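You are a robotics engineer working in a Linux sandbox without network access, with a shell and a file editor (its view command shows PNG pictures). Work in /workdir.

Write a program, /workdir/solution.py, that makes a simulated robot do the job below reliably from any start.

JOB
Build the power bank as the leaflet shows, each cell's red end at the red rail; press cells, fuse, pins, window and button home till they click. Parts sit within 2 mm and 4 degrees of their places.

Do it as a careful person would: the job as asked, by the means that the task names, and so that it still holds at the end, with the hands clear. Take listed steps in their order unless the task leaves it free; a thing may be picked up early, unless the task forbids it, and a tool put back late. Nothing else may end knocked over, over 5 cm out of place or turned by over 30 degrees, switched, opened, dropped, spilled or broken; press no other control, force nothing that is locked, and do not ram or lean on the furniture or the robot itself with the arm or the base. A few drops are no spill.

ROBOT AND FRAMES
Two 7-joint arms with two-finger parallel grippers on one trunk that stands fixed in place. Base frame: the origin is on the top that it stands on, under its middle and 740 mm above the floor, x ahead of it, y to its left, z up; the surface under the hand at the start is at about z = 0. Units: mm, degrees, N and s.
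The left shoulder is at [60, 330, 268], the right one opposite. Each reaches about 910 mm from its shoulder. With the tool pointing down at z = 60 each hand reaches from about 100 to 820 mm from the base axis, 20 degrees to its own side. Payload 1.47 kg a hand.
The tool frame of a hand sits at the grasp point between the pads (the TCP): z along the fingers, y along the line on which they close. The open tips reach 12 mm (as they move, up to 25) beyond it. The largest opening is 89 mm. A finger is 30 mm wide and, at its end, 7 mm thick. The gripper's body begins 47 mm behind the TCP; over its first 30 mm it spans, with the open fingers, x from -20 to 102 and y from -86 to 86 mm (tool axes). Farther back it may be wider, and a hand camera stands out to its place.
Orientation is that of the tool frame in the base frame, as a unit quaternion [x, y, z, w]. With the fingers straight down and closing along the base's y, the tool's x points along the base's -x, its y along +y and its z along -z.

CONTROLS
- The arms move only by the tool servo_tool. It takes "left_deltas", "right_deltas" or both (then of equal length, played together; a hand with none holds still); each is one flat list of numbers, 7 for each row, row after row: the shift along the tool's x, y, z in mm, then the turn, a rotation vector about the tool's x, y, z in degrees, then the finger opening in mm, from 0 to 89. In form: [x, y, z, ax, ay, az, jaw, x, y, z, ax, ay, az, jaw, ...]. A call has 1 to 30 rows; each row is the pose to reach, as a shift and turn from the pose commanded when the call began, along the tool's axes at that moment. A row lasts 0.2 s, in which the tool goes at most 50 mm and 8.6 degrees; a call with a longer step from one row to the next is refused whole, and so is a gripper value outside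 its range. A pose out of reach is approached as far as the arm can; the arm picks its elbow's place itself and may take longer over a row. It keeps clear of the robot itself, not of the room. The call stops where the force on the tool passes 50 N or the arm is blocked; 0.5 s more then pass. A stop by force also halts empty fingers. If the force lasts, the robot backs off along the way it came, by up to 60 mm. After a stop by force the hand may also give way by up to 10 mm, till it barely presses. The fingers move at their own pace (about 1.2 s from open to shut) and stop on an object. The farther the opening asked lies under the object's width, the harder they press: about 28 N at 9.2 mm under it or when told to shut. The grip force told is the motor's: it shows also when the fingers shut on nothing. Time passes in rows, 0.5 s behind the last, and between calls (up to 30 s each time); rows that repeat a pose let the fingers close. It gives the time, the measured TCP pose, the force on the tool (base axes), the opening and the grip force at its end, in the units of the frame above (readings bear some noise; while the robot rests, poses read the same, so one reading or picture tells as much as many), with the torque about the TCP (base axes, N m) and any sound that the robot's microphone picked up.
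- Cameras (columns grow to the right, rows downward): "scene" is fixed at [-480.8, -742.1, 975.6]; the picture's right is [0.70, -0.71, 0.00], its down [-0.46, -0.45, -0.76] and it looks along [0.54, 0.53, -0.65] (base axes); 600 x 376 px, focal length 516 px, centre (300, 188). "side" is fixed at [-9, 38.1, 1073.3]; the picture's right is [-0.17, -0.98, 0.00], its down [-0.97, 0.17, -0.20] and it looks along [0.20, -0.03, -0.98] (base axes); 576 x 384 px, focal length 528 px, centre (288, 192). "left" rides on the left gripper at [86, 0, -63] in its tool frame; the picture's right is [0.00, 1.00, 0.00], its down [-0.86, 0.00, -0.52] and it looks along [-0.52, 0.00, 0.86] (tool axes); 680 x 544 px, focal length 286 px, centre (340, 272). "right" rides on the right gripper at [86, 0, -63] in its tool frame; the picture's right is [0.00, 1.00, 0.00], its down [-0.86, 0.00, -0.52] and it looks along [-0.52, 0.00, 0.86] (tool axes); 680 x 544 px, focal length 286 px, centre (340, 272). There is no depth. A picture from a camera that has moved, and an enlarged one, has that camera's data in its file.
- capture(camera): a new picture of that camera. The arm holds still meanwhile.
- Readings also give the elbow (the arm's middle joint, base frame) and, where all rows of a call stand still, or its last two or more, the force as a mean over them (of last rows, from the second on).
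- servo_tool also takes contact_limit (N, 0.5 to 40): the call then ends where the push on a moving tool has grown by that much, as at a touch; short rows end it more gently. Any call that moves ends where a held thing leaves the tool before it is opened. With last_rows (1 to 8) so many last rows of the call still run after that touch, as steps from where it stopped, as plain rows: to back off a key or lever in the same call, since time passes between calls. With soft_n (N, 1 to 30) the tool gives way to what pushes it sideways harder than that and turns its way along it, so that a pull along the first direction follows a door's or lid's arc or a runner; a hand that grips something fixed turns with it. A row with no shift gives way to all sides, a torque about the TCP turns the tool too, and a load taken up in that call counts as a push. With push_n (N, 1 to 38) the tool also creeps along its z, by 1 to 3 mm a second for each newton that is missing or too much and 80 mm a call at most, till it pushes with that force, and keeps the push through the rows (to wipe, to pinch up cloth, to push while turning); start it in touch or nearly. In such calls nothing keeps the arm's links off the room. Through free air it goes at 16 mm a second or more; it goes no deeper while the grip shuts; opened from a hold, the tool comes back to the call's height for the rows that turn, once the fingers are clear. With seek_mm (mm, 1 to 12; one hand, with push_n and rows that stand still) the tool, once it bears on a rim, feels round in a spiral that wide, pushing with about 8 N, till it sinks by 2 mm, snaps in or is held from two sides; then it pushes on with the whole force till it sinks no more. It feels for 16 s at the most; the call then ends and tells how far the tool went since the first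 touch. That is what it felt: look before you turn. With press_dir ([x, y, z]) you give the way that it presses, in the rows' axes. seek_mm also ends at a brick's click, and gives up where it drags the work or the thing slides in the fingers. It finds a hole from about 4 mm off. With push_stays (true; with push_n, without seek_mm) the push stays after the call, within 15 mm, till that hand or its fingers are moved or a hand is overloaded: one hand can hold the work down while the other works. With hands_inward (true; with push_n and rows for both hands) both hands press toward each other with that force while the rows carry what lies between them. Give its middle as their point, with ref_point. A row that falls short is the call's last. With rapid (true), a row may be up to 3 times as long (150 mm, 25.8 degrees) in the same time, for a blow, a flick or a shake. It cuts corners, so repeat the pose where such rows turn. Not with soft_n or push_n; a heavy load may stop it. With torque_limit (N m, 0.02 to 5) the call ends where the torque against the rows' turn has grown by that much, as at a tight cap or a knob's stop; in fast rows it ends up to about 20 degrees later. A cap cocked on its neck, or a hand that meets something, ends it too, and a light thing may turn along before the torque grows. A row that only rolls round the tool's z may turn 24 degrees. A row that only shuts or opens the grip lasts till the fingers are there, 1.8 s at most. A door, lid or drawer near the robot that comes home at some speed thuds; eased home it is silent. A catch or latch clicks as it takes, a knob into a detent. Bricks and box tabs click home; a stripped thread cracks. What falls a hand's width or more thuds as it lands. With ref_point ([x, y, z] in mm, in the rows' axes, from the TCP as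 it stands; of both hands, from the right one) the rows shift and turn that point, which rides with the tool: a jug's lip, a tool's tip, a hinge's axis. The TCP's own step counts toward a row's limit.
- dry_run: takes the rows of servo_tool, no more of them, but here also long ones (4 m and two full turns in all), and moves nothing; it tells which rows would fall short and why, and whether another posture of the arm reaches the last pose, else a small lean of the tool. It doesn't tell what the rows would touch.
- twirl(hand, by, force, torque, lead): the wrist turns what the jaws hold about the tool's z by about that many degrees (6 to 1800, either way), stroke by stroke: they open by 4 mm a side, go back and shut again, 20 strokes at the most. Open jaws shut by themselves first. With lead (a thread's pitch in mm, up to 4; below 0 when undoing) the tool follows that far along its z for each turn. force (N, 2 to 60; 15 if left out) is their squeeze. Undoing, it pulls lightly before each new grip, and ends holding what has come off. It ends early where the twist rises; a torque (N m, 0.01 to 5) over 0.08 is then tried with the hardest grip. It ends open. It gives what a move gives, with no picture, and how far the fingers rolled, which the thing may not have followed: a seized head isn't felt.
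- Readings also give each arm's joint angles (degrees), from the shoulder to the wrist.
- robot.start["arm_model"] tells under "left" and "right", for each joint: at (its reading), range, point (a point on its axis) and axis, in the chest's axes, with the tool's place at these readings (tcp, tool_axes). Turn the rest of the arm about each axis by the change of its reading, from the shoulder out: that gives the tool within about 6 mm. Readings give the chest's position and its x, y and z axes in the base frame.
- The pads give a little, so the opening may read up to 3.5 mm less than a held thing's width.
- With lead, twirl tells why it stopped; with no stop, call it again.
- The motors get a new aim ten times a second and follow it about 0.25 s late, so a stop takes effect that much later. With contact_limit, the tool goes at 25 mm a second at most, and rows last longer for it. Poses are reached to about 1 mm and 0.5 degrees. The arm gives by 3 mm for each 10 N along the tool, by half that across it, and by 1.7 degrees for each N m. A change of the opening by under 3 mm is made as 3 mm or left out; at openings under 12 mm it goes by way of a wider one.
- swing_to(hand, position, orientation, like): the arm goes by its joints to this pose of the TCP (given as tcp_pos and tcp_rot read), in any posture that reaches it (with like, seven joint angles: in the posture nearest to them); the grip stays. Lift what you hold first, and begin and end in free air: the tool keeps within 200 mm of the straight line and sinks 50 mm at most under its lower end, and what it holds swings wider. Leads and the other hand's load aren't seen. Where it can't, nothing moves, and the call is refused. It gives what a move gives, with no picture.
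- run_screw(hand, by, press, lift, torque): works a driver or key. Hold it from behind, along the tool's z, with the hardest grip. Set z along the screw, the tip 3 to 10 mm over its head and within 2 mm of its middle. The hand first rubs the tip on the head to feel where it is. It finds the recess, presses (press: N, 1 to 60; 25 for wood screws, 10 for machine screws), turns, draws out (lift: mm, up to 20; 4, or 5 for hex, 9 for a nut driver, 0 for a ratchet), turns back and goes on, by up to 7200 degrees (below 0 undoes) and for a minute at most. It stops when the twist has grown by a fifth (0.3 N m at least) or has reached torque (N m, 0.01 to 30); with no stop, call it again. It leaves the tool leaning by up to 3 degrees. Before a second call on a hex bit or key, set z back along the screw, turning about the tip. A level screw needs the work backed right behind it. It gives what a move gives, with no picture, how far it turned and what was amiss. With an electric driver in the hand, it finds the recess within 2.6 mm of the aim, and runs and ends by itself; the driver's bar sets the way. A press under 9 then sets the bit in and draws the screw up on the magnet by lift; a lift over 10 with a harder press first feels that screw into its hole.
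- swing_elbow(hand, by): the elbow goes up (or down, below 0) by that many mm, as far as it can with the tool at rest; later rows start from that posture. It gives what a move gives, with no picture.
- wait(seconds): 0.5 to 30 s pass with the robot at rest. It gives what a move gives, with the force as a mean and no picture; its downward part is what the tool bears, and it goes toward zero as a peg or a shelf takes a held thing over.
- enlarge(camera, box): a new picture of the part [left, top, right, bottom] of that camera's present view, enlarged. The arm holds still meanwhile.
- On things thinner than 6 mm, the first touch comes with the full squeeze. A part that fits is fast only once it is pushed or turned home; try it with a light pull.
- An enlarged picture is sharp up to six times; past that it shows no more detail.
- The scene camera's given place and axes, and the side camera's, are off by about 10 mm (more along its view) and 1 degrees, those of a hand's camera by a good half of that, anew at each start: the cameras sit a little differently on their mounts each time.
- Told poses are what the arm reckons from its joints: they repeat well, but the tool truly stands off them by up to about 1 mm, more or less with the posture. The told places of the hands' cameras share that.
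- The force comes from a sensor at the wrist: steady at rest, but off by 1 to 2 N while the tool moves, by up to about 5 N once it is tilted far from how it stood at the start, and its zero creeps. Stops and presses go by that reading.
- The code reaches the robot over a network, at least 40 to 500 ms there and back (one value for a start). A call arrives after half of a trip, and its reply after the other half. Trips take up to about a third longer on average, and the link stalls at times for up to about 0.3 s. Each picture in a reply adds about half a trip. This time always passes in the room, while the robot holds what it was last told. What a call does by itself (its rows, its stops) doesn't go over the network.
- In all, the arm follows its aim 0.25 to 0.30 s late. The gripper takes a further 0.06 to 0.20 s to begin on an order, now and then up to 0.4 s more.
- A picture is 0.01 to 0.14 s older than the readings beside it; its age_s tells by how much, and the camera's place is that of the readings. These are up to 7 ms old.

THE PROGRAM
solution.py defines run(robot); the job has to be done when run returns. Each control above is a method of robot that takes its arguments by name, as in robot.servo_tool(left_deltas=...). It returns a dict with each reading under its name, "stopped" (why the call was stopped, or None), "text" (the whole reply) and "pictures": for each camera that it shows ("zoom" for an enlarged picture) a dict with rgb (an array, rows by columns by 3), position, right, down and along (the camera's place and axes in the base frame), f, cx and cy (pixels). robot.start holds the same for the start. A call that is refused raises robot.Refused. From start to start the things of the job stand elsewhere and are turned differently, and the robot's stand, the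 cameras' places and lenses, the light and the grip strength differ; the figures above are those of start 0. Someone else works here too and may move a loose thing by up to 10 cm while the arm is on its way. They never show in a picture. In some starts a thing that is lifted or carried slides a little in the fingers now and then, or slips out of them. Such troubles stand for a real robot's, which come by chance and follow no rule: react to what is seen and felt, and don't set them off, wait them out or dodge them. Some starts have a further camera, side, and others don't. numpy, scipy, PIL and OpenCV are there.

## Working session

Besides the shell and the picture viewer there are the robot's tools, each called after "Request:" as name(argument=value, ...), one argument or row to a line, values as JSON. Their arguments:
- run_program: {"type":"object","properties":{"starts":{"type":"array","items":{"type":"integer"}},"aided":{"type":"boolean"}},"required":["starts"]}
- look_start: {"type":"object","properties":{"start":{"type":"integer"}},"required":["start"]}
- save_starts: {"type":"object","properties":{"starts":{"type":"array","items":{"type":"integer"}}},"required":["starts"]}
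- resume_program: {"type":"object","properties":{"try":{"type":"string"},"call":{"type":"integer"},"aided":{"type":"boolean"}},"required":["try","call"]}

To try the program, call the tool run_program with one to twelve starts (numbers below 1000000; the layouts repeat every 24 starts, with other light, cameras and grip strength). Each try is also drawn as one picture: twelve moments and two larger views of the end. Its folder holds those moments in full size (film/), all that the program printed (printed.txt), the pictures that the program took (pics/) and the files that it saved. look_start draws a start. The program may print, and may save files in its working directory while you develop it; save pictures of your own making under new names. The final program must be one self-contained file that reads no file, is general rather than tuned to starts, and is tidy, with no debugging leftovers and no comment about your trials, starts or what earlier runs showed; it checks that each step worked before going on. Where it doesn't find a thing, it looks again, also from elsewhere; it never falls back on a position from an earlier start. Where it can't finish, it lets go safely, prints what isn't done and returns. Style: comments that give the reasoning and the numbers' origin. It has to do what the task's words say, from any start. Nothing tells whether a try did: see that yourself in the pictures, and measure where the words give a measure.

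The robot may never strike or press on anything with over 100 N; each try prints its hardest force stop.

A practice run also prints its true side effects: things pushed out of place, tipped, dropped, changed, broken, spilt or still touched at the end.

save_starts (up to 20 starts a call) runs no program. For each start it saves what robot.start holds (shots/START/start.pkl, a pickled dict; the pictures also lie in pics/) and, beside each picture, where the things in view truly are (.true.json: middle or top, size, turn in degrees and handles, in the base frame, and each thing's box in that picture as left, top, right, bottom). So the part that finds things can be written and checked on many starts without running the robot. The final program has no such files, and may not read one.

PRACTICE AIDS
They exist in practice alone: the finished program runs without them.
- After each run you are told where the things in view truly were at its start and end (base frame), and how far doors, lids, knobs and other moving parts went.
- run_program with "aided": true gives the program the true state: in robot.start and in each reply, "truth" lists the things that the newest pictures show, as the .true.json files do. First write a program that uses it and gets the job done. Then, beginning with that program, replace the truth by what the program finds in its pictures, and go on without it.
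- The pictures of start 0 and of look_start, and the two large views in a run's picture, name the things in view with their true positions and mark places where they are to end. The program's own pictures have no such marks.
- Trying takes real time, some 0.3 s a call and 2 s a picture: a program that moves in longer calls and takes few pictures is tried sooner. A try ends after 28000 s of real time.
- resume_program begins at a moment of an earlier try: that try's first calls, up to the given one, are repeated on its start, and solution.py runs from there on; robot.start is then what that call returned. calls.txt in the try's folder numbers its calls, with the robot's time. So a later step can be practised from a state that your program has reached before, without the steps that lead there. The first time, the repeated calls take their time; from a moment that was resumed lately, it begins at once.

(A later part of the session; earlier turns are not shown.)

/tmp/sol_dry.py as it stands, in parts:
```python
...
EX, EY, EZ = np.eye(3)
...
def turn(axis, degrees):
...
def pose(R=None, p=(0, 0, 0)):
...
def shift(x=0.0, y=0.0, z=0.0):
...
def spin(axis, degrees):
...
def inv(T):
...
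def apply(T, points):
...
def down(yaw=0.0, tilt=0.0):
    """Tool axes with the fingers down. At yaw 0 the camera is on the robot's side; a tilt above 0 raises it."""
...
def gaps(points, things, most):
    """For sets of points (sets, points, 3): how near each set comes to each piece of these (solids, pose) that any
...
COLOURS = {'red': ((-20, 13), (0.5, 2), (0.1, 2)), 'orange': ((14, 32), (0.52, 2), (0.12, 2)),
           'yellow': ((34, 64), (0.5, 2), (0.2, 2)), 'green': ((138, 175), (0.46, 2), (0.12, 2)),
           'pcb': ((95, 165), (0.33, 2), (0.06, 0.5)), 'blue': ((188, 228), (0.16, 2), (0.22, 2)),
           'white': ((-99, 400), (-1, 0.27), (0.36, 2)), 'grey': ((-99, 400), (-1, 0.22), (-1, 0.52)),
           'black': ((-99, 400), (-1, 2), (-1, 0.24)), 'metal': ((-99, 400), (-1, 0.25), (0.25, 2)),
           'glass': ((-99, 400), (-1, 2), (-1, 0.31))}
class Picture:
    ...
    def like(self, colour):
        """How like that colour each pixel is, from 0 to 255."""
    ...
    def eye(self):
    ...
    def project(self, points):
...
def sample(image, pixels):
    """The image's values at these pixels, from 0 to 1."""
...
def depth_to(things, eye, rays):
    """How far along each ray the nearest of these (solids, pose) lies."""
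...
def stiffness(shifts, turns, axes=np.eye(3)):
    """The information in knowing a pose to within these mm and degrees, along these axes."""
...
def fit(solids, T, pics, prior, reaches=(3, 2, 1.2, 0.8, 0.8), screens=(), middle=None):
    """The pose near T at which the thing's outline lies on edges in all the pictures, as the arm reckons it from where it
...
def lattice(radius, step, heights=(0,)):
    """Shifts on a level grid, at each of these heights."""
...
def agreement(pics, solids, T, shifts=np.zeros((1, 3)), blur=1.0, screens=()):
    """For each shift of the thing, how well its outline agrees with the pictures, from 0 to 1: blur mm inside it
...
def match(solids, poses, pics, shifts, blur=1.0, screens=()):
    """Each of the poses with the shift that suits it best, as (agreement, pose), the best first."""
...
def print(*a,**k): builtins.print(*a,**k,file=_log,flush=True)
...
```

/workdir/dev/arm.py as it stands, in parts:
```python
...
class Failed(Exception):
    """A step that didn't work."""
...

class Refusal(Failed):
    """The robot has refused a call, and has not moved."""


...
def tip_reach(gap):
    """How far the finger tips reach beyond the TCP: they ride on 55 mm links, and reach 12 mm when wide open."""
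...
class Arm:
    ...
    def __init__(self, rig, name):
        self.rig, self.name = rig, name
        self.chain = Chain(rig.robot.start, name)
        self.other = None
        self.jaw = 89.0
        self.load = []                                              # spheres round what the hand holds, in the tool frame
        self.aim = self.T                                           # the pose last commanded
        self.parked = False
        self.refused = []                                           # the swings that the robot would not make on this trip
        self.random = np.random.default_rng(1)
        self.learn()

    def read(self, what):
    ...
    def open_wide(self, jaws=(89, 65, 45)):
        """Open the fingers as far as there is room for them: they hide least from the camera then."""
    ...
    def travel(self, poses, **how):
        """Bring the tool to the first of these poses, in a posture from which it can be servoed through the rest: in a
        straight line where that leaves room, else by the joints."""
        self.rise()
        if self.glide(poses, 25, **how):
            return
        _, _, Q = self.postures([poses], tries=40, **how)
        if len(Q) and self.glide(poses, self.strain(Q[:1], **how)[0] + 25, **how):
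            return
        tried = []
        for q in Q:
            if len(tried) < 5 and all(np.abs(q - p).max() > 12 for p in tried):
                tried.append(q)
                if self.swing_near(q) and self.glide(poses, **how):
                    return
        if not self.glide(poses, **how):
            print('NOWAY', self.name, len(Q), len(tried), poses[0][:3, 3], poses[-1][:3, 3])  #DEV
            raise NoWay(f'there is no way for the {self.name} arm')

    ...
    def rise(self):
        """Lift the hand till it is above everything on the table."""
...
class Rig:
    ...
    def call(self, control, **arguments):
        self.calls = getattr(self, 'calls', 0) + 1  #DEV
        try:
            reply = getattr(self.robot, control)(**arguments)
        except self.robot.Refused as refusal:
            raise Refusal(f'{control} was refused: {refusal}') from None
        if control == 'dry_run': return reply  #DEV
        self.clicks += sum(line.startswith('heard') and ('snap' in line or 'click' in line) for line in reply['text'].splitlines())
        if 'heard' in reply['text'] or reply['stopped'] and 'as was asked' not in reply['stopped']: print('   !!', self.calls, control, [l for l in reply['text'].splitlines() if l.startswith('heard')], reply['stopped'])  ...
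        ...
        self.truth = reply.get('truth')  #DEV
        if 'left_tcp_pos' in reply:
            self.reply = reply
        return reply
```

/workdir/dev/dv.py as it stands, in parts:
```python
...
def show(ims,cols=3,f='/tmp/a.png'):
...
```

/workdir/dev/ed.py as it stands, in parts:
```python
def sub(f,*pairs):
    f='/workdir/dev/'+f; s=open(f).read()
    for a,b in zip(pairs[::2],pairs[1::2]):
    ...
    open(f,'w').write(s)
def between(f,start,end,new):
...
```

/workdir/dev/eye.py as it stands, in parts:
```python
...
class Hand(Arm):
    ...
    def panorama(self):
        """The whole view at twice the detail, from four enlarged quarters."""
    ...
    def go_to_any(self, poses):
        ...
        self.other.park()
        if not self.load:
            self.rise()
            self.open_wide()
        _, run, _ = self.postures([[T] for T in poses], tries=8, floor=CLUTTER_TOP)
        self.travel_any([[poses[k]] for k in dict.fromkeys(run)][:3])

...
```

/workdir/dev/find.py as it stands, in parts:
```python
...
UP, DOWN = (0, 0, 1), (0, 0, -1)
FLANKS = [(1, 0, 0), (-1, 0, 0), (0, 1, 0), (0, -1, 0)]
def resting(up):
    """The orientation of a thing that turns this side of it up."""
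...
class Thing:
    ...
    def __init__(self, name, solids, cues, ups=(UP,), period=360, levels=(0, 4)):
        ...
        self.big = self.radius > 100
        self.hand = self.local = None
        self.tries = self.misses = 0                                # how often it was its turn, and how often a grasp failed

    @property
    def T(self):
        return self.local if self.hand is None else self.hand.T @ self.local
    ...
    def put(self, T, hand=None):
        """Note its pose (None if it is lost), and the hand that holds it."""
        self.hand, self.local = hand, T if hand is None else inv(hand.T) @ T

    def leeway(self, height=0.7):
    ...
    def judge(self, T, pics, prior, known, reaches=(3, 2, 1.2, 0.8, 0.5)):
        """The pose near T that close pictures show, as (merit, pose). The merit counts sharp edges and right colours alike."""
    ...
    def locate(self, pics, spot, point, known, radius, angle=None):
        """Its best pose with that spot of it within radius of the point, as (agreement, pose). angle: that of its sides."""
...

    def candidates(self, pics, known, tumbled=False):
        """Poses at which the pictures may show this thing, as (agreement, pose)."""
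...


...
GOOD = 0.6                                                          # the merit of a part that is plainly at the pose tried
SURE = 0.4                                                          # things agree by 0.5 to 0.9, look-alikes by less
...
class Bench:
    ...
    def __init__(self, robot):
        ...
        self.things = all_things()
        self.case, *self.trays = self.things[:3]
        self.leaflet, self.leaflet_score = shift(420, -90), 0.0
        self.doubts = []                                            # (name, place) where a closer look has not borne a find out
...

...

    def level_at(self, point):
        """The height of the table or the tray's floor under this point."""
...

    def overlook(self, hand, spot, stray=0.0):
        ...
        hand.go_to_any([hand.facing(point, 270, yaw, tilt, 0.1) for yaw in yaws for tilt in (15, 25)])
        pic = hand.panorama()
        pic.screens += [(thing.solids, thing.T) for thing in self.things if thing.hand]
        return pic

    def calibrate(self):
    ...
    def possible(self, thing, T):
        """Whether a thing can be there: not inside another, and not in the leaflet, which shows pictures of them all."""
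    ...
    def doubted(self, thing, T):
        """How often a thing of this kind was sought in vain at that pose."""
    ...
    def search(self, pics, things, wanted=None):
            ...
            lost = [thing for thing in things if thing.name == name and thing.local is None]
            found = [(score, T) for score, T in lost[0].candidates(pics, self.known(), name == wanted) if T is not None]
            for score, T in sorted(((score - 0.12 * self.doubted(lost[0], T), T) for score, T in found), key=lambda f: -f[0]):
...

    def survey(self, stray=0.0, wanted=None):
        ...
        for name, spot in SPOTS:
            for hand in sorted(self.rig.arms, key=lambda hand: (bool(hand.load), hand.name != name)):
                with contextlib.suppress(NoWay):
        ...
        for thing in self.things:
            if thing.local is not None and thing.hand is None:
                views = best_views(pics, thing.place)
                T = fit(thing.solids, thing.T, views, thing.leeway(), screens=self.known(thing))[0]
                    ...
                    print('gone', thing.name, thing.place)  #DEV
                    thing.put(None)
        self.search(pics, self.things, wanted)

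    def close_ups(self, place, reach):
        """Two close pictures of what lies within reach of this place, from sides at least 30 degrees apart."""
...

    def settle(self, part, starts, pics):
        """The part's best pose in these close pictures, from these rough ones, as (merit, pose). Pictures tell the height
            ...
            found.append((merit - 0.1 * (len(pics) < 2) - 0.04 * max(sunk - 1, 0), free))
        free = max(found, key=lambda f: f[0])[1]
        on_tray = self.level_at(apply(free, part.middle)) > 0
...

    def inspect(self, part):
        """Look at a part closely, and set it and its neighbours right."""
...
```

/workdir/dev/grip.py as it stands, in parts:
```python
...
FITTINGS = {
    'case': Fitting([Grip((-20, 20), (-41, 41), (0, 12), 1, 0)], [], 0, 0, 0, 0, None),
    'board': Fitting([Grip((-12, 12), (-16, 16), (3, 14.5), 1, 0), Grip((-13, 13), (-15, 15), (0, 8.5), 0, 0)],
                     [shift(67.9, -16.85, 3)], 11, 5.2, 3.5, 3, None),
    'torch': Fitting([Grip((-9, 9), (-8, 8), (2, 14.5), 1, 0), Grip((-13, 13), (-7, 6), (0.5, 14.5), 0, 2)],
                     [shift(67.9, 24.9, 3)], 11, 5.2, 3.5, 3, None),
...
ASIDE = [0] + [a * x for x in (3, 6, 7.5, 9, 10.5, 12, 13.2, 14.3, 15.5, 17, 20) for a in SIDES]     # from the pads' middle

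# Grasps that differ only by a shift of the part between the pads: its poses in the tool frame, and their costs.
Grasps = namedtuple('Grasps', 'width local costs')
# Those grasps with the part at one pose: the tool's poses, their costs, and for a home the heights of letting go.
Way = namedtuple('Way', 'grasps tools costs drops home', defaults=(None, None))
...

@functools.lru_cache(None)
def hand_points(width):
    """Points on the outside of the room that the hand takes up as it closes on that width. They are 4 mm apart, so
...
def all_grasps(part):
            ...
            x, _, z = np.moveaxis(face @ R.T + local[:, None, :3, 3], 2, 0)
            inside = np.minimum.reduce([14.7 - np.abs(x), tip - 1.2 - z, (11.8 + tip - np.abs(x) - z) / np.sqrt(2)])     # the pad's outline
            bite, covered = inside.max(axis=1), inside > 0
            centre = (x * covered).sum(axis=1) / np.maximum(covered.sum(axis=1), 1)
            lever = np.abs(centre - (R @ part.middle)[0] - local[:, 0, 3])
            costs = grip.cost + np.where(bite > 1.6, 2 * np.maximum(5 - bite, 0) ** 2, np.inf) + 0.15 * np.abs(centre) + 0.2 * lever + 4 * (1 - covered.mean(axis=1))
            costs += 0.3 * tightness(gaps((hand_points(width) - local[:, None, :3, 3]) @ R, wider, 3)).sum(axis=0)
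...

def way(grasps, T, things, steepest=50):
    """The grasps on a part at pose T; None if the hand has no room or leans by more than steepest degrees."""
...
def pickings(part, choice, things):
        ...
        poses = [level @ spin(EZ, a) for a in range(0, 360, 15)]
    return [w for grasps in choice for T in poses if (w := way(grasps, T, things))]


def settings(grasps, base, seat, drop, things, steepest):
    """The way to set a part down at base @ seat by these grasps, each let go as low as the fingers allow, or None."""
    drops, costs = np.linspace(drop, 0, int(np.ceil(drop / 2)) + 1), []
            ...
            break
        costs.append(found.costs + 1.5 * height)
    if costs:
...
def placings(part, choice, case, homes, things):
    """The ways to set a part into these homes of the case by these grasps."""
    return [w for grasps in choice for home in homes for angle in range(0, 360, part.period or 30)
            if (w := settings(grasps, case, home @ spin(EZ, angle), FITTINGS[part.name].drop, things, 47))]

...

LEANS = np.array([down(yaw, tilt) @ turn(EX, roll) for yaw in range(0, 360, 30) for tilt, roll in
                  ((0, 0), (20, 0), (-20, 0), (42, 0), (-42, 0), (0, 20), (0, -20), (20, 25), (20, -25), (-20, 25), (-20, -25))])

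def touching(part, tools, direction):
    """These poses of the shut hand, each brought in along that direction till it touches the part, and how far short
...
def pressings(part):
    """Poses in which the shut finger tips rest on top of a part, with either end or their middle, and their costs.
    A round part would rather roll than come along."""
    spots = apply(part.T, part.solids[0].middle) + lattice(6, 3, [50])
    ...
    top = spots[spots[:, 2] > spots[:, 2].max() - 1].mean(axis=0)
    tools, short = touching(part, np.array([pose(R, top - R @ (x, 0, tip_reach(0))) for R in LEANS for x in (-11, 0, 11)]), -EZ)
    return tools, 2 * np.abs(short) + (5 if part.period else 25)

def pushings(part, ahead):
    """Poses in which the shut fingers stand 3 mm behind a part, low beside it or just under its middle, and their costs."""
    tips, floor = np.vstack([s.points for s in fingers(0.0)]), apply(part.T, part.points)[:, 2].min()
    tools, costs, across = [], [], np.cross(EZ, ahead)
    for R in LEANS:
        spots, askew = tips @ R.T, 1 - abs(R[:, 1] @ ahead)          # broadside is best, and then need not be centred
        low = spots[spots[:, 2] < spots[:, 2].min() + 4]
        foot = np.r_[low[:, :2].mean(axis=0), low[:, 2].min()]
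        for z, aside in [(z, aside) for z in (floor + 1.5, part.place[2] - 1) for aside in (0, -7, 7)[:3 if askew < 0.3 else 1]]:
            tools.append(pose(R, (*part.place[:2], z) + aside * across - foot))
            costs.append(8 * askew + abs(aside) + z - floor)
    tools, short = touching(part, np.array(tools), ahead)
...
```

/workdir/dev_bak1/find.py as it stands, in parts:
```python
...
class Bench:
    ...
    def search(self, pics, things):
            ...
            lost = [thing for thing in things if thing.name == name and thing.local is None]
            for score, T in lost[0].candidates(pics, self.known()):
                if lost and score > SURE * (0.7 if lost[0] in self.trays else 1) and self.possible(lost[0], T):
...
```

```bash
cd /workdir; for s in 48 51 54 56; do echo "== $s"; grep -n -i -E "left the tool|slipped|SLID|FAILED|^found|^closed" runs/036_start$s/log.txt | awk '/left the tool|slipped|SLID|FAILED/{print prev; print; c=2; prev=""; next} c>0&&/found/{print; c--} /closed/{prev=$0}' | cut -c1-190 | grep -v '^$' | head -40; done; ls runs/036_start54 | head; sed -n 1,6p runs/036_start54/calls.txt | cut -c1-200
```

```text
== 48
194:closed #292 477.3 right [312.6, -19.4, 127.5] F [-0.2, -2.3, 0.7] gap 5.2 26.0 
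200:SLID the fuse has slid in the fingers
221:FAILED the fuse is not at its place
561:found pin 0.92 [138.04 375.63   6.28]
575:found pin 0.92 [135.15 195.75   6.54]
633:closed #1000 1605.0 left [233.0, 91.5, 45.0] F [-0.3, 0.6, -0.1] gap 13.7 27.8 
639:FAILED the pin met something over the case
687:found pin 0.91 [140.68 374.77   6.71]
699:found pin 0.92 [134.37 191.37   6.67]
== 51
120:closed #171 291.1 left [315.1, 18.6, 131.9] F [0.2, 0.0, 0.1] gap 5.3 26.1 ['head pan, tilt: [-5.4, 66.0]']
159:FAILED the cell is not under the hand
162:found cell 0.52 [331.51 381.91   8.36]
163:found cell 0.38 [387.43 365.01   8.64]
811:closed #1216 1828.6 left [214.6, 121.5, 38.3] F [0.7, 0.5, -0.5] gap 14.8 27.8 ['head pan, tilt: [-5.4, 66.0]']
813:FAILED the button has slipped out
814:   !! 1221 servo_tool [] stopped in row 1 (left hand): the held thing left the tool; the commanded pose is now the measured one
815:FAILED the left arm was stopped on its way: stopped in row 1 (left hand): the held thing left the tool; the commanded pose is now the measured one
819:FAILED no button is to be seen
822:FAILED no button is to be seen
825:FAILED no button is to be seen
826:FAILED no button is to be seen
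836:FAILED no button is to be seen
== 54
156:closed #236 417.9 right [316.8, 11.3, 25.0] F [0.3, 0.2, 0.6] gap 18.9 27.8 ['head pan, tilt: [-0.8, 64.9]']
158:   !! 239 servo_tool [] stopped in row 1 (right hand): the held thing left the tool; the commanded pose is now the measured one
159:FAILED the fuse has slipped out
160:found fuse 0.77 [377.52  51.7    1.78]
183:closed #310 555.2 right [296.3, -0.2, 25.0] F [0.5, -0.1, 0.0] gap 18.9 27.8 ['head pan, tilt: [-0.8, 64.9]']
185:   !! 314 swing_to ['heard: thud'] stopped (right hand): the held thing left the tool; the commanded pose is now the measured one
186:FAILED the right arm was stopped: stopped (right hand): the held thing left the tool; the commanded pose is now the measured one
187:found fuse 0.84 [320.69  27.03   7.76]
198:closed #360 636.6 left [320.5, 27.4, 30.5] F [0.1, 0.3, 0.1] gap 5.1 26.5 ['head pan, tilt: [-0.8, 64.9]']
199:   !! 361 servo_tool [] stopped in row 3 (left hand): the held thing left the tool; the commanded pose is now the measured one
201:FAILED the fuse has slipped out
204:found fuse 0.82 [319.55  28.68   7.98]
404:closed #659 1142.2 left [312.9, 196.6, 37.7] F [-1.1, 0.8, 3.4] gap 65.3 27.3 ['head pan, tilt: [-0.8, 64.9]']
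405:   !! 661 servo_tool [] stopped in row 3 (left hand): the held thing left the tool; the commanded pose is now the measured one
407:FAILED the cell has slipped out
408:found cell 0.67 [314.11 203.82  15.33]
601:found pin 0.91 [147.97 375.93  10.52]
626:closed #1026 1833.3 right [309.9, -90.5, 24.9] F [0.8, 1.2, 0.8] gap 4.8 26.8 ['head pan, tilt: [-0.8, 64.9]']
628:   !! 1030 servo_tool ['heard: thud'] stopped in row 7 (right hand): the held thing left the tool; the commanded pose is now the measured one
629:FAILED the right arm was stopped on its way: stopped in row 7 (right hand): the held thing left the tool; the commanded pose is now the measured one
630:found pin 0.92 [333.89  74.22  12.05]
692:found pin 0.94 [146.11 376.65   6.85]
716:closed #1251 2265.4 right [325.1, 12.0, 25.1] F [0.0, 1.5, 1.3] gap 4.8 25.7 ['head pan, tilt: [-0.8, 64.9]']
717:   !! 1253 servo_tool [] stopped in row 3 (right hand): the held thing left the tool; the commanded pose is now the measured one
719:FAILED the pin has slipped out
720:found pin 0.93 [274.26 -35.98   5.3 ]
804:found pin 0.93 [148.23 375.67   7.24]
== 56
244:closed #427 787.2 left [286.6, 365.9, 31.6] F [-1.3, -0.9, 1.1] gap 65.3 27.1 
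246:   !! 430 servo_tool [] stopped in row 17 (left hand): the held thing left the tool; the commanded pose is now the measured one
247:FAILED the left arm was stopped on its way: stopped in row 17 (left hand): the held thing left the tool; the commanded pose is now the measured one
255:closed #473 870.6 left [313.3, 130.6, 37.3] F [-1.6, -0.3, 1.3] gap 65.3 27.2 
261:FAILED the cell met something over the case
267:FAILED the cell met something over the case
269:   !! 545 swing_to ['heard: thud'] stopped (left hand): the held thing left the tool; the commanded pose is now the measured one
271:FAILED the left arm was stopped: stopped (left hand): the held thing left the tool; the commanded pose is now the measured one
272:found cell 0.57 [308.06 356.12   8.65]
281:closed #589 1054.2 left [312.9, 352.2, 31.7] F [-1.4, 0.3, 1.6] gap 65.3 26.7 
287:FAILED the cell met something over the case
293:FAILED the cell met something over the case
294:   !! 636 swing_to [] stopped (left hand): the held thing left the tool; the commanded pose is now the measured one
296:FAILED the left arm was stopped: stopped (left hand): the held thing left the tool; the commanded pose is now the measured one
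327:<run_path>.Failed: the left arm was stopped: stopped (left hand): the held thing left the tool; the commanded pose is now the measured one
calls.txt
ck0.pkl
ck1.pkl
ck10.pkl
ck11.pkl
ck12.pkl
ck13.pkl
ck14.pkl
ck15.pkl
ck16.pkl
1 2.2 s dry_run
2 3.4 s servo_tool
3 5.8 s swing_to
4 8.1 s swing_to
5 14.7 s swing_to
6 15.8 s servo_tool
```

```bash
cd /workdir; ls runs/036_start54/*.png | grep -E "look_(torch|window|board)" | head -8; cat dev/mo.py; cat dev/ov.py | head -40; cat dev/fake.py
```

```text
runs/036_start54/p027_l_look_board.png
runs/036_start54/p028_l_look_board.png
runs/036_start54/p033_l_look_torch.png
runs/036_start54/p034_l_look_torch.png
runs/036_start54/p300_l_look_window.png
runs/036_start54/p301_l_look_window.png
# mo.py run pattern [cols] : montage of kept pictures
import sys,glob,cv2,numpy as np
fs=[f for p in sys.argv[2].split(',') for f in sorted(glob.glob(f'/workdir/runs/{sys.argv[1]}/p*{p}*.png'))]
cols=int(sys.argv[3]) if len(sys.argv)>3 else 4
w=1360//cols; h=w*4//5; W=np.zeros((-(-len(fs)//cols)*h,cols*w,3),np.uint8)
for k,f in enumerate(fs):
    im=cv2.resize(cv2.imread(f),(w,h),interpolation=cv2.INTER_AREA); cv2.putText(im,f.split('/')[-1][1:-4],(3,12),0,.45,(0,255,255),1); W[k//cols*h:k//cols*h+h,k%cols*w:k%cols*w+w]=im
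cv2.imwrite('/tmp/a.png',W)
import sys; sys.path.insert(0,'dev')
from geo import *
from base import proj
import cv2
from scipy.spatial.transform import Rotation as Rot
def fk(m,q,chest=np.array([0,0,268.])):
    R=np.eye(3);t=np.zeros(3);P=[];A=[]
    for i in range(7):
        a=np.array(m['axis'][i]);a/=np.linalg.norm(a);p=np.array(m['point'][i])
        P.append(R@p+t+chest);A.append(R@a)
        Ri=Rot.from_rotvec(a*np.radians(q[i]-m['at'][i])).as_matrix()
        t=t+R@(p-Ri@p);R=R@Ri
    return np.array(P),np.array(A),R@np.array(m['tcp'])+t+chest,R@np.array(m['tool_axes']).T
def caps(m,q,side):
    P,A,p,R=fk(m,q)
    s=side # +1 left
    up=(P[2]-P[1])/293; 
    fo=A[4]*np.sign(A[4]@(P[4]-P[3]))
    a2=-s*A[1]; a4=s*A[3]; a6=s*A[5]
    f0=P[4]-fo*342.5
    z=R[:,2]
    return [(P[0]*[1,1,0],P[0],52),(P[1],P[1]+a2*100,50),(P[1]+a2*100,P[1]+a2*90+up*100,50),(P[1]+a2*90+up*100,P[1]+up*150,48),(P[1]+up*150,P[2],46),(P[2],P[3],46),(P[3],P[3]+a4*90,44),
      (P[3]+a4*90,f0+a4*80,44),(f0+a4*80,f0+fo*60,44),(f0+fo*60,f0+fo*190,44),(f0+fo*190,P[4]+a6*85-fo*70,30),(P[4]+a6*85-fo*70,P[4]+a6*75,32),(P[4]+a6*70,P[4]-a6*10,42),(P[4],P[6]-z*110,42),(P[6]-z*120,P[6],42),(P[6],p-z*80,42)]
def draw(pic,C,col):
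    im=pic['rgb']
    for a,b,r in C:
        for t in np.linspace(0,1,4):
            c=a+(b-a)*t;d=(c-pic['position']);zz=d@pic['along']
            if zz<50: continue
            uv=proj(pic,c);cv2.circle(im,tuple(int(x) for x in uv),int(r*pic['f']/zz),col,1)
if __name__=='__main__':
    ims=[]
    st=load('shots/0/start.pkl');M=st['arm_model']
    r1=load('runs/004_start0/room1.pkl');r1['rgb']=r1['rgb'].copy();draw(r1,caps(M['left'],st['left_joint angles'],1),(255,0,0));cv2.imwrite('/tmp/o0.png',r1['rgb'][::-1,::-1,::-1])
    sc=load('runs/004_start0/scene.pkl');sc['rgb']=sc['rgb'].copy();draw(sc,caps(M['right'],[108.3, -115.5, -53.3, 150.0, -59.0, 71.4, -175.3],-1),(255,0,0));cv2.imwrite('/tmp/o1.png',sc['rgb'][...,::-1])
    for k,(s,c) in enumerate([(4,'side'),(1,'side'),(0,'scene'),(4,'scene')]):
        st=load(f'shots/{s}/start.pkl');M=st['arm_model'];p=st['pictures'][c];p['rgb']=p['rgb'].copy()
        draw(p,caps(M['left'],st['left_joint angles'],1),(255,0,0));draw(p,caps(M['right'],st['right_joint angles'],-1),(0,0,255));cv2.imwrite(f'/tmp/o{k+2}.png',p['rgb'][...,::-1])
import pickle,json,glob,numpy as np
from arm import *
np.set_printoptions(precision=1,suppress=True,linewidth=200)
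class Fake:
    class Refused(Exception): pass
    def __init__(s,n=0):
        s.start=pickle.load(open(f'/workdir/shots/{n}/start.pkl','rb')); s.state=dict(s.start); s.ch={h:Chain(s.start,h) for h in('left','right')}; s.calls=0
        s.start['truth']=[t for f in glob.glob(f'/workdir/shots/{n}/pics/*.true.json') for t in json.load(open(f))['things']]
        s.state.update(stopped=None,text='')
    def put(s,h,q):
        T=s.ch[h].pose_of(q); s.state=dict(s.state); s.state.update({h+'_tcp_pos':T[:3,3],h+'_tcp_rot':Rotation.from_matrix(T[:3,:3]).as_quat(),h+'_joint angles':q}); s.calls+=1; return s.state
    def swing_to(s,hand,position,orientation,like):
        q,ok=s.ch[hand].solve(pose(Rotation.from_quat(orientation).as_matrix(),position),like); assert ok[0]; s.state['clock']+=4; return s.put(hand,q[0])
    def servo_tool(s,**k):
        for h in s.ch:
            if h+'_deltas' in k:
                q=np.array(s.state[h+'_joint angles']); T=s.ch[h].pose_of(q)
                for r in np.reshape(k[h+'_deltas'],(-1,7)):
                    q,ok=s.ch[h].solve(T@pose(Rotation.from_rotvec(r[3:6],degrees=True).as_matrix(),r[:3]),q); q=q[0]; s.state['clock']+=.2
                s.state[h+'_finger_gap']=r[6]; s.put(h,q)
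        return s.state
    def dry_run(s,**k): return {'text':'ok','stopped':None}
    def capture(s,camera): return {**s.state,'pictures':{camera:s.shot(camera)}}
    def shot(s,c):
        p=dict(s.start['pictures'][c]); T=lambda st: pose(Rotation.from_quat(st[c+'_tcp_rot']).as_matrix(),st[c+'_tcp_pos'])
        C=T(s.state)@inv(T(s.start))@pose(np.array([p['right'],p['down'],p['along']]).T,p['position']); p.update(right=C[:3,0],down=C[:3,1],along=C[:3,2],position=C[:3,3]); return p
    def enlarge(s,camera,box): return {**s.state,'pictures':{'zoom':s.shot(camera)}}
```

```bash
cd /workdir; python3 dev/mo.py 036_start54 'look_board,look_torch,look_window,ver_torch,ver_window' 4; ls runs/036_start54/*.png | grep -c .; grep -n "def \|^[A-Z_]* =" dev/kin.py
```

```text
319
12:def unit(v):
17:def turn(axis, degrees):
21:def pose(R=None, p=(0, 0, 0)):
29:def shift(x=0.0, y=0.0, z=0.0):
33:def spin(axis, degrees):
37:def inv(T):
41:def apply(T, points):
45:def around(points, margin):
50:def frame(x, z, p=(0, 0, 0)):
57:def down(yaw=0.0, tilt=0.0):
62:def between(A, B, share):
68:def distance(A, B):
72:def angle_between(Ra, Rb):
79:    def __init__(self, start, name):
91:    def forward(self, Q):
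104:    def poses(self, Q):
110:    def pose_of(self, q):
113:    def solve(self, T, seeds, rounds=40, margin=4.0):
136:    def spheres(self, Q, gap=89.0, load=()):
```

View /tmp/a.png

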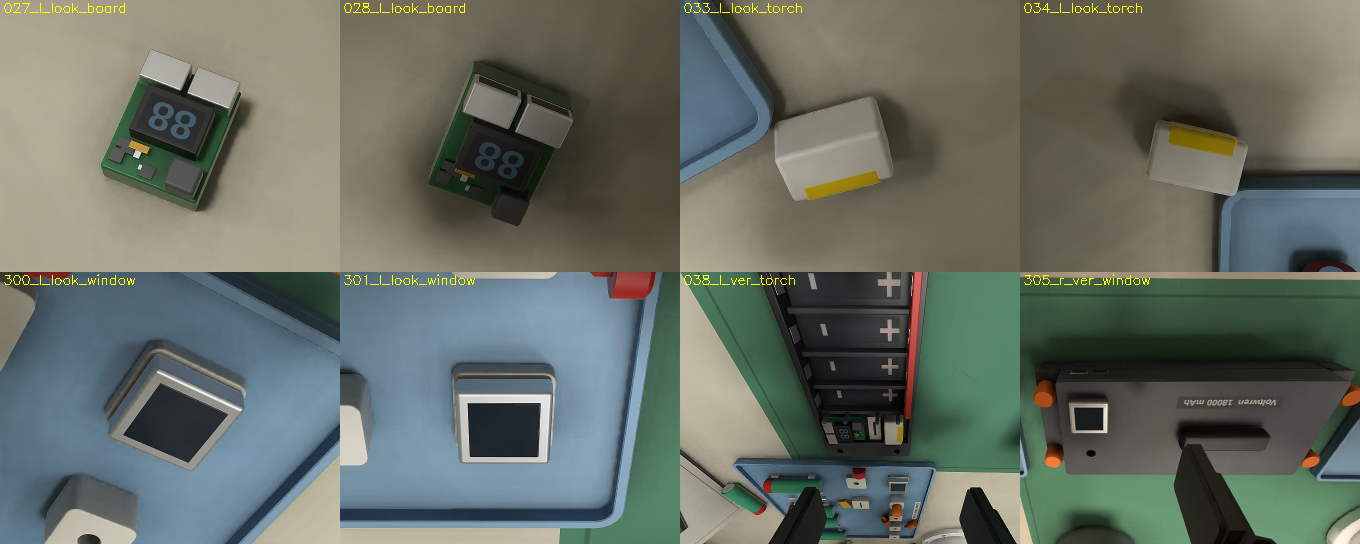

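```bash
cd /workdir; rm -rf dev_bak3; cp -r dev dev_bak3; cat dev/ed.py; cat > /tmp/e1.py <<'EOF'
import sys; sys.path.insert(0,'/workdir/dev')
from ed import *
import os; os.chdir('/workdir/dev')
# ---- arm: notice a fall at once
sub('arm.py', '''class Refusal(Failed):''', '''class Slipped(Failed):
    """A part has moved in the fingers or fallen out of them."""


class Refusal(Failed):''',
'''        if 'left_tcp_pos' in reply:
            self.reply = reply
        return reply''', '''        if 'left_tcp_pos' in reply:
            self.reply = reply
        for hand, start in zip(self.arms, starts):
            if hand.load and (hand.gap < hand.jaw + 1.2 or f'({hand.name} hand): the held thing left' in str(reply['stopped'])):
                way = start - hand.read('tcp_pos')
                hand.load, hand.aim, hand.overrun = [], hand.T, way * min(0.5, 35 / (np.linalg.norm(way) + 1))
                raise Slipped(f'the {hand.name} hand has lost its part')
        return reply''',
'''        self.calls = getattr(self, 'calls', 0) + 1  #DEV
''', '''        """Use one of the robot's controls, count the clicks that it hears, and see that the hands still hold their parts."""
        self.calls = getattr(self, 'calls', 0) + 1  #DEV
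        starts = [hand.read('tcp_pos') for hand in self.arms]
''',
'''        self.aim = self.T                                           # the pose last commanded
''', '''        self.overrun = np.zeros(3)                                  # from where the hand stopped back to where its load fell
        self.aim = self.T                                           # the pose last commanded
''')
sub('eye.py', '''        if not self.load:
            self.rise()
            self.open_wide()
''', '''        self.rise()
        self.open_wide()
''')
# ---- find
sub('find.py', '''        self.hand = self.local = None
        self.tries = self.misses = 0                                # how often it was its turn, and how often a grasp failed
''', '''        self.hand = self.local = None
        self.last = None                                            # where it was when it was lost
        self.tries = self.misses = 0                                # how often it was its turn, and how often a grasp failed
        self.clicked = False
''',
'''        """Note its pose (None if it is lost), and the hand that holds it."""
        self.hand, self.local = hand, T if hand is None else inv(hand.T) @ T
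''', '''        """Note its pose, and the hand that holds it."""
        self.hand, self.local = hand, T if hand is None else inv(hand.T) @ T

    def lose(self):
        self.last = self.place + (self.hand.overrun if self.hand else 0)
        self.hand = self.local = None
''',
'''    def candidates(self, pics, known, tumbled=False):''', '''    def perches(self, pics, place, reach, known, step):
        """The spots within reach of this place at which the middle of its body may lie after a fall: a little above the
        table or what stands on it, and where every picture shows one of its colours."""
        sky, ground = np.r_[place[:2], 5000], place * (1, 1, 0) + lattice(reach, step)
        below = 5000 * (1 - np.minimum(depth_to(known, sky, ground - sky), 1))
        side, body = int(np.sqrt(len(below))), np.sort(self.solids[0].high - self.solids[0].low) / 2
        beside = cv2.dilate(below.reshape(side, side), np.ones((2 * int(0.7 * self.radius / step) + 1,) * 2)).ravel()
        spots = ground[:, None] + (below[:, None] + np.arange(body[0] - step * (0.5 + 3 * self.big), 30, step))[..., None] * EZ
        fits = spots[..., 2] < np.minimum(beside, below + 15)[:, None] + min(body[2], body[0] + 8) + step
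        tints = {s.colour for s in self.solids if s.colour in COLOURS} | ({'white'} if self.name == 'torch' else set())
        for pic in pics:
            fits &= np.max([sample(pic.like(tint), pic.project(spots)) for tint in tints], axis=0) > 0.3
        return spots[fits][np.argsort(np.linalg.norm((spots[fits] - place)[:, :2], axis=1))[:6000]]

    def tumbled(self, pics, place, reach, known, random):
        """Rough poses at which these close pictures may show it if it lies on any side, askew, or on top of other things."""
        step, body = np.clip(self.radius / 9, 2, 4), self.solids[0].middle
        spots = self.perches(pics, place, reach, known, step)
        if not len(spots):
            return []
        middle, found = np.median(spots, axis=0), []
        turns = [Rotation.from_rotvec(askew * random.normal(0, min(0.3, 7 / self.radius), 3)).as_matrix() @ turn(EZ, yaw) @ resting(up)
                 for up in {*self.ups, UP, DOWN, *FLANKS} for yaw in np.arange(0, 360, min(20, 400 / self.radius)) for askew in (0, 1)]
        poses = [pose(R, middle) @ shift(*-body) for R in turns if np.ptp(self.points @ R[2]) < 50]        # long things don't stand
        scores = np.array([agreement(pics, self.solids, T, spots - middle, 0.8 * step).astype(np.float32) for T in poses])
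        for _ in range(6):                                          # look-alikes may lie near, so several places get their turn
            near = np.linalg.norm(spots - spots[scores.max(axis=0).argmax()], axis=1) < 4 * step
            for k in np.argsort(-scores[:, near].max(axis=1))[:4]:
                T = shift(*spots[near][scores[k, near].argmax()] - middle) @ poses[k]
                for size in (step, step, step / 2, step / 2):
                    pivot, angle = shift(*apply(T, body)), min(5, 90 / self.radius) * size
                    nearby = [pivot @ spin(axis, a) @ inv(pivot) @ T for axis in np.eye(3) for a in (-angle, angle)]
                    T = match(self.solids, [T, *nearby], pics, size * lattice(1, 0.5, (-1, 0, 1)), 0.8 * size)[0][1]
                found.append(T)
            scores[:, near] = 0
        return found

    def candidates(self, pics, known):''',
'''        pic = hand.panorama()
        pic.screens += [(thing.solids, thing.T) for thing in self.things if thing.hand]
        return pic
''', '''        return hand.panorama()
''',
'''lost[0].candidates(pics, self.known(), name == wanted)''', '''lost[0].candidates(pics, self.known())''',
'''key=lambda hand: (bool(hand.load), hand.name != name)''', '''key=lambda hand: hand.name != name''',
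'''            if thing.local is not None and thing.hand is None:
                views''', '''            if thing.local is not None and not (thing is self.case and self.covered()):
                views''',
'''                    thing.put(None)
        self.search''', '''                    thing.lose()
        self.search''',
'''        self.case, *self.trays = self.things[:3]
''', '''        self.case, *self.trays, self.lid = self.things[:4]
''',
'''    def level_at(self, point):''', '''    def covered(self):
        """Whether the lid, though not fitted, has fallen on the case or may have."""
        place = self.lid.last if self.lid.local is None else self.lid.place
        return (self.lid in self.things and place is not None and self.case.local is not None
                and (np.abs(apply(inv(self.case.T), place)[:2]) < (150, 70)).all() and place[2] > 19)

    def level_at(self, point):''')
between('find.py', '    def settle(self, part, starts, pics):', '        free = max(found, key=lambda f: f[0])[1]', '''    def loosely(self, part, T, pics):
        """The part's pose near T in these close pictures, free in height and tilt, as (merit, pose). It loses merit where
        it would sink into something or hang in the air."""
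        known = self.known(part)
        merit, T = part.judge(T, pics, part.leeway(2), known)
        skin = apply(T, part.skin)
        off = abs(min(skin[:, 2].min(), gaps(skin[None], known, 6).min()))
        return merit - 0.1 * (len(pics) < 2) - np.clip(0.04 * (off - 1), 0, 0.12), T

    def fallen(self, part, pics, place, reach):
        """The best pose, as (merit, pose), of a part that may lie anyhow within reach of this place."""
        dump(self, part, pics, place, reach)  #DEV
        found = [self.loosely(part, T, pics) for T in part.tumbled(pics, place, reach, self.known(part), self.random)]
        print('fallen', part.name, place, [(round(float(m), 2), apply(T, part.middle).round().tolist(), self.possible(part, T)) for m, T in sorted(found, key=lambda f: -f[0])[:4]], pics[0].name[:4])  #DEV
        return max([f for f in found if self.possible(part, f[1])] + [(0, None)], key=lambda f: f[0])

    def settle(self, part, starts, pics):
        """The part's best pose in these close pictures, from these rough ones, as (merit, pose). Pictures tell the height
        and the tilt far less well than the rest, so a pose in which it rests flat on a known level has a head start."""
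        known, found = self.known(part), [self.loosely(part, T, pics) for T in starts]
''')
s=open('find.py').read()
i=s.index('    def inspect(self, part):')
s=s[:i]+'''    def refit(self, part, pics, place, reach):
        """Set right the other things that these close pictures of a place show."""
        for thing in self.things:
            if thing is self.case and self.covered():
                continue
            if thing is not part and thing.local is not None and np.linalg.norm(thing.place - place) < reach + thing.radius:
                T, share = fit(thing.solids, thing.T, pics, stiffness((2, 2, 0.5), (0.05, 0.05, 0.5) if thing.big else 5), screens=self.known(thing))
                if share > 0.3:
                    thing.put(T)

    def inspect(self, part):
        """Look at a part closely, and set it and its neighbours right."""
        TAG[0] = 'look_' + part.name  #DEV
        place, reach = part.place, max(part.radius + 10, 42)
        pics = self.close_ups(place, reach)
        anew = None if part.radius > 50 else part.locate(pics, part.middle, place, self.known(part), 9)[1]
        merit, T = self.settle(part, [T for T in (part.T, anew) if T is not None], pics)
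        if merit < GOOD + 0.1 and part is not self.case:
            merit, T = max((merit, T), self.fallen(part, pics, place, 25), key=lambda f: f[0])
        print('inspect', part.name, round(merit, 2), place, apply(T, part.middle), 'up', T[2, :3])  #DEV
        if merit < (SURE if self.doubted(part, part.T) else GOOD):
            self.doubts.append((part.name, place))
            part.lose()
            raise Failed(f'the {part.name} is not where it was')
        part.put(T)
        self.refit(part, pics, place, reach)

    def hunt(self, part, place, reach=70):
        """Look closely for a lost part round this place; whether it is there."""
        TAG[0] = 'hunt_' + part.name  #DEV
        place = np.r_[place[:2], 15]
        pics = self.close_ups(place, reach + 0.7 * part.radius)
        self.refit(part, pics, place, reach)
        merit, T = self.fallen(part, pics, place, reach)
        if T is not None and merit - 0.12 * self.doubted(part, T) > SURE + 0.1:
            part.put(T)
        return part.local is not None
'''
open('find.py','w').write(s)
# ---- grip
sub('grip.py', '''Grasps = namedtuple('Grasps', 'width local costs')''', '''Grasps = namedtuple('Grasps', 'width local costs rough', defaults=(False,))''',
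'''# Grasps that differ only by a shift of the part between the pads: its poses in the tool frame, and their costs.
''', '''# Grasps that differ only by a shift of the part between the pads: its poses in the tool frame, and their costs.
# Rough ones don't meet its faces squarely, so that it may turn as the fingers close.
''',
'''            inside = np.minimum.reduce([14.7 - np.abs(x), tip - 1.2 - z, (11.8 + tip - np.abs(x) - z) / np.sqrt(2)])     # the pad's outline
''', '''            inside = on_pad(x, z, tip)
''',
'''            costs = grip.cost + np.where(bite > 1.6, 2 * np.maximum(5 - bite, 0) ** 2, np.inf) + 0.15 * np.abs(centre)''', '''            costs = grip.cost + shallowness(bite) + 0.15 * np.abs(centre)''',
'''@functools.lru_cache(None)
def all_grasps(part):''', '''def on_pad(x, z, tip):
    """How far inside the pads' outline these points of the tool's middle plane lie."""
    return np.minimum.reduce([14.7 - np.abs(x), tip - 1.2 - z, (11.8 + tip - np.abs(x) - z) / np.sqrt(2)])


def shallowness(bite):
    """The cost of a grasp that reaches this far onto the part. One of 8 mm still holds after a slide of a few mm."""
    return np.where(bite > 1.6, 2 * np.maximum(5 - bite, 0) ** 2 + np.maximum(8 - bite, 0), np.inf)


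@functools.lru_cache(None)
def all_grasps(part):''',
'''def way(grasps, T, things, steepest=50):''', '''LEANS = np.array([down(yaw, tilt) @ turn(EX, roll) for yaw in range(0, 360, 15) for tilt, roll in
                  ((0, 0), (20, 0), (-20, 0), (33, 0), (-33, 0), (45, 0), (-45, 0), (0, 15), (0, -15))])


def rough_grasps(part):
    """Grasps from any side on a small part as it lies. The pads have to cover its middle and the two spots they meet first."""
    found = []
    for R in LEANS.transpose(0, 2, 1) @ part.T[:3, :3] if part.radius < 25 else ():
        skin = (part.skin - part.middle) @ R.T
        low, high = skin[:, 1].min(), skin[:, 1].max()
        width = np.ceil(high - low)
        tip = tip_reach(width)
        middles = np.array([(x, -(low + high) / 2, tip - 1.2 - depth) for x in ASIDE for depth in (1, 2, 3, 4.5, 6)])
        bites = [on_pad(points[:, :1] + middles[:, 0], points[:, 2:] + middles[:, 2], tip).max(axis=0)
                 for points in (skin[skin[:, 1] < low + 0.5], skin[skin[:, 1] > high - 0.5], np.array([(0, 0, -2)]))]
        costs = 15 + shallowness(np.min(bites, axis=0)) + 0.15 * np.abs(middles[:, 0]) + 0.5 * width
        ok = np.isfinite(costs)
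        if ok.any():
            found.append(Grasps(width, np.array([pose(R, p - R @ part.middle) for p in middles[ok]]), costs[ok], True))
    return found


def way(grasps, T, things, steepest=50):''',
'''    return [w for grasps in choice for T in poses if (w := way(grasps, T, things))]''',
'''    return [w for grasps in choice for T in ([part.T] if grasps.rough else poses) if (w := way(grasps, T, things))]''',
'''def settings(grasps, base, seat, drop, things, steepest):
    """The way to set a part down at base @ seat by these grasps, each let go as low as the fingers allow, or None."""''',
'''def settings(grasps, base, seat, drop, things, steepest, per_mm=1.5):
    """The way to set a part down at base @ seat by these grasps, each let go as low as the fingers allow, or None."""''',
'''found.costs + 1.5 * height''', '''found.costs + per_mm * height''',
'''    """The ways to set a part into these homes of the case by these grasps."""
    return [w for grasps in choice for home in homes for angle in range(0, 360, part.period or 30)
            if (w := settings(grasps, case, home @ spin(EZ, angle), FITTINGS[part.name].drop, things, 47))]''',
'''    """The ways to set a part into these homes of the case by these grasps. A cell rests 7 mm up till it is pressed, so
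    that letting go higher costs it little."""
    return [w for grasps in choice for home in homes for angle in range(0, 360, part.period or 30)
            if (w := settings(grasps, case, home @ spin(EZ, angle), FITTINGS[part.name].drop, things, 47, 0.5 if part.name == 'cell' else 1.5))]''')
between('grip.py', 'LEANS = np.array([down(yaw, tilt) @ turn(EX, roll) for yaw in range(0, 360, 30)', 'def touching(', '')
sub('grip.py', '''    """Poses in which the shut finger tips rest on top of a part, with either end or their middle, and their costs.
    A round part would rather roll than come along."""''', '''    """Poses in which the shut finger tips rest on top of a part, with either end or their middle, and their costs.
    A round part would roll rather than come along."""''',
'''for R in LEANS for x in (-11, 0, 11)]), -EZ)
    return tools, 2 * np.abs(short) + (5 if part.period else 25)''', '''for R in LEANS[::9] for x in (-11, 0, 11)]), -EZ)
    return tools, 2 * np.abs(short) + (5 if part.period else np.inf)''',
'''    """Poses in which the shut fingers stand 3 mm behind a part, low beside it or just under its middle, and their costs."""''',
'''    """Poses in which the shut fingers stand broadside 3 mm behind a part, low or just under its middle, and their costs."""''',
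'''    for R in LEANS:
        spots, askew = tips @ R.T, 1 - abs(R[:, 1] @ ahead)          # broadside is best, and then need not be centred
''', '''    for R in LEANS[np.abs(ahead @ LEANS[:, :, 1].T) > 0.9]:
        spots, askew = tips @ R.T, 1 - abs(R[:, 1] @ ahead)
''',
'''for aside in (0, -7, 7)[:3 if askew < 0.3 else 1]]:''', '''for aside in (0, -4, 4)]:''',
'''costs.append(8 * askew + abs(aside) + z - floor)''', '''costs.append(200 * askew + 2 * abs(aside) + z - floor)''')
EOF
python3 /tmp/e1.py; grep -n "def between" -A6 dev/ed.py
```

```text
def sub(f,*pairs):
    f='/workdir/dev/'+f; s=open(f).read()
    for a,b in zip(pairs[::2],pairs[1::2]):
        assert s.count(a)==1,(f,a,s.count(a)); s=s.replace(a,b)
    open(f,'w').write(s)
def between(f,start,end,new):
    f='/workdir/dev/'+f; s=open(f).read(); assert s.count(start)==1,(start,s.count(start)); i=s.index(start); j=s.index(end,i+1) if end else len(s)
    open(f,'w').write(s[:i]+new+s[j:])
6:def between(f,start,end,new):
7-    f='/workdir/dev/'+f; s=open(f).read(); assert s.count(start)==1,(start,s.count(start)); i=s.index(start); j=s.index(end,i+1) if end else len(s)
8-    open(f,'w').write(s[:i]+new+s[j:])
```

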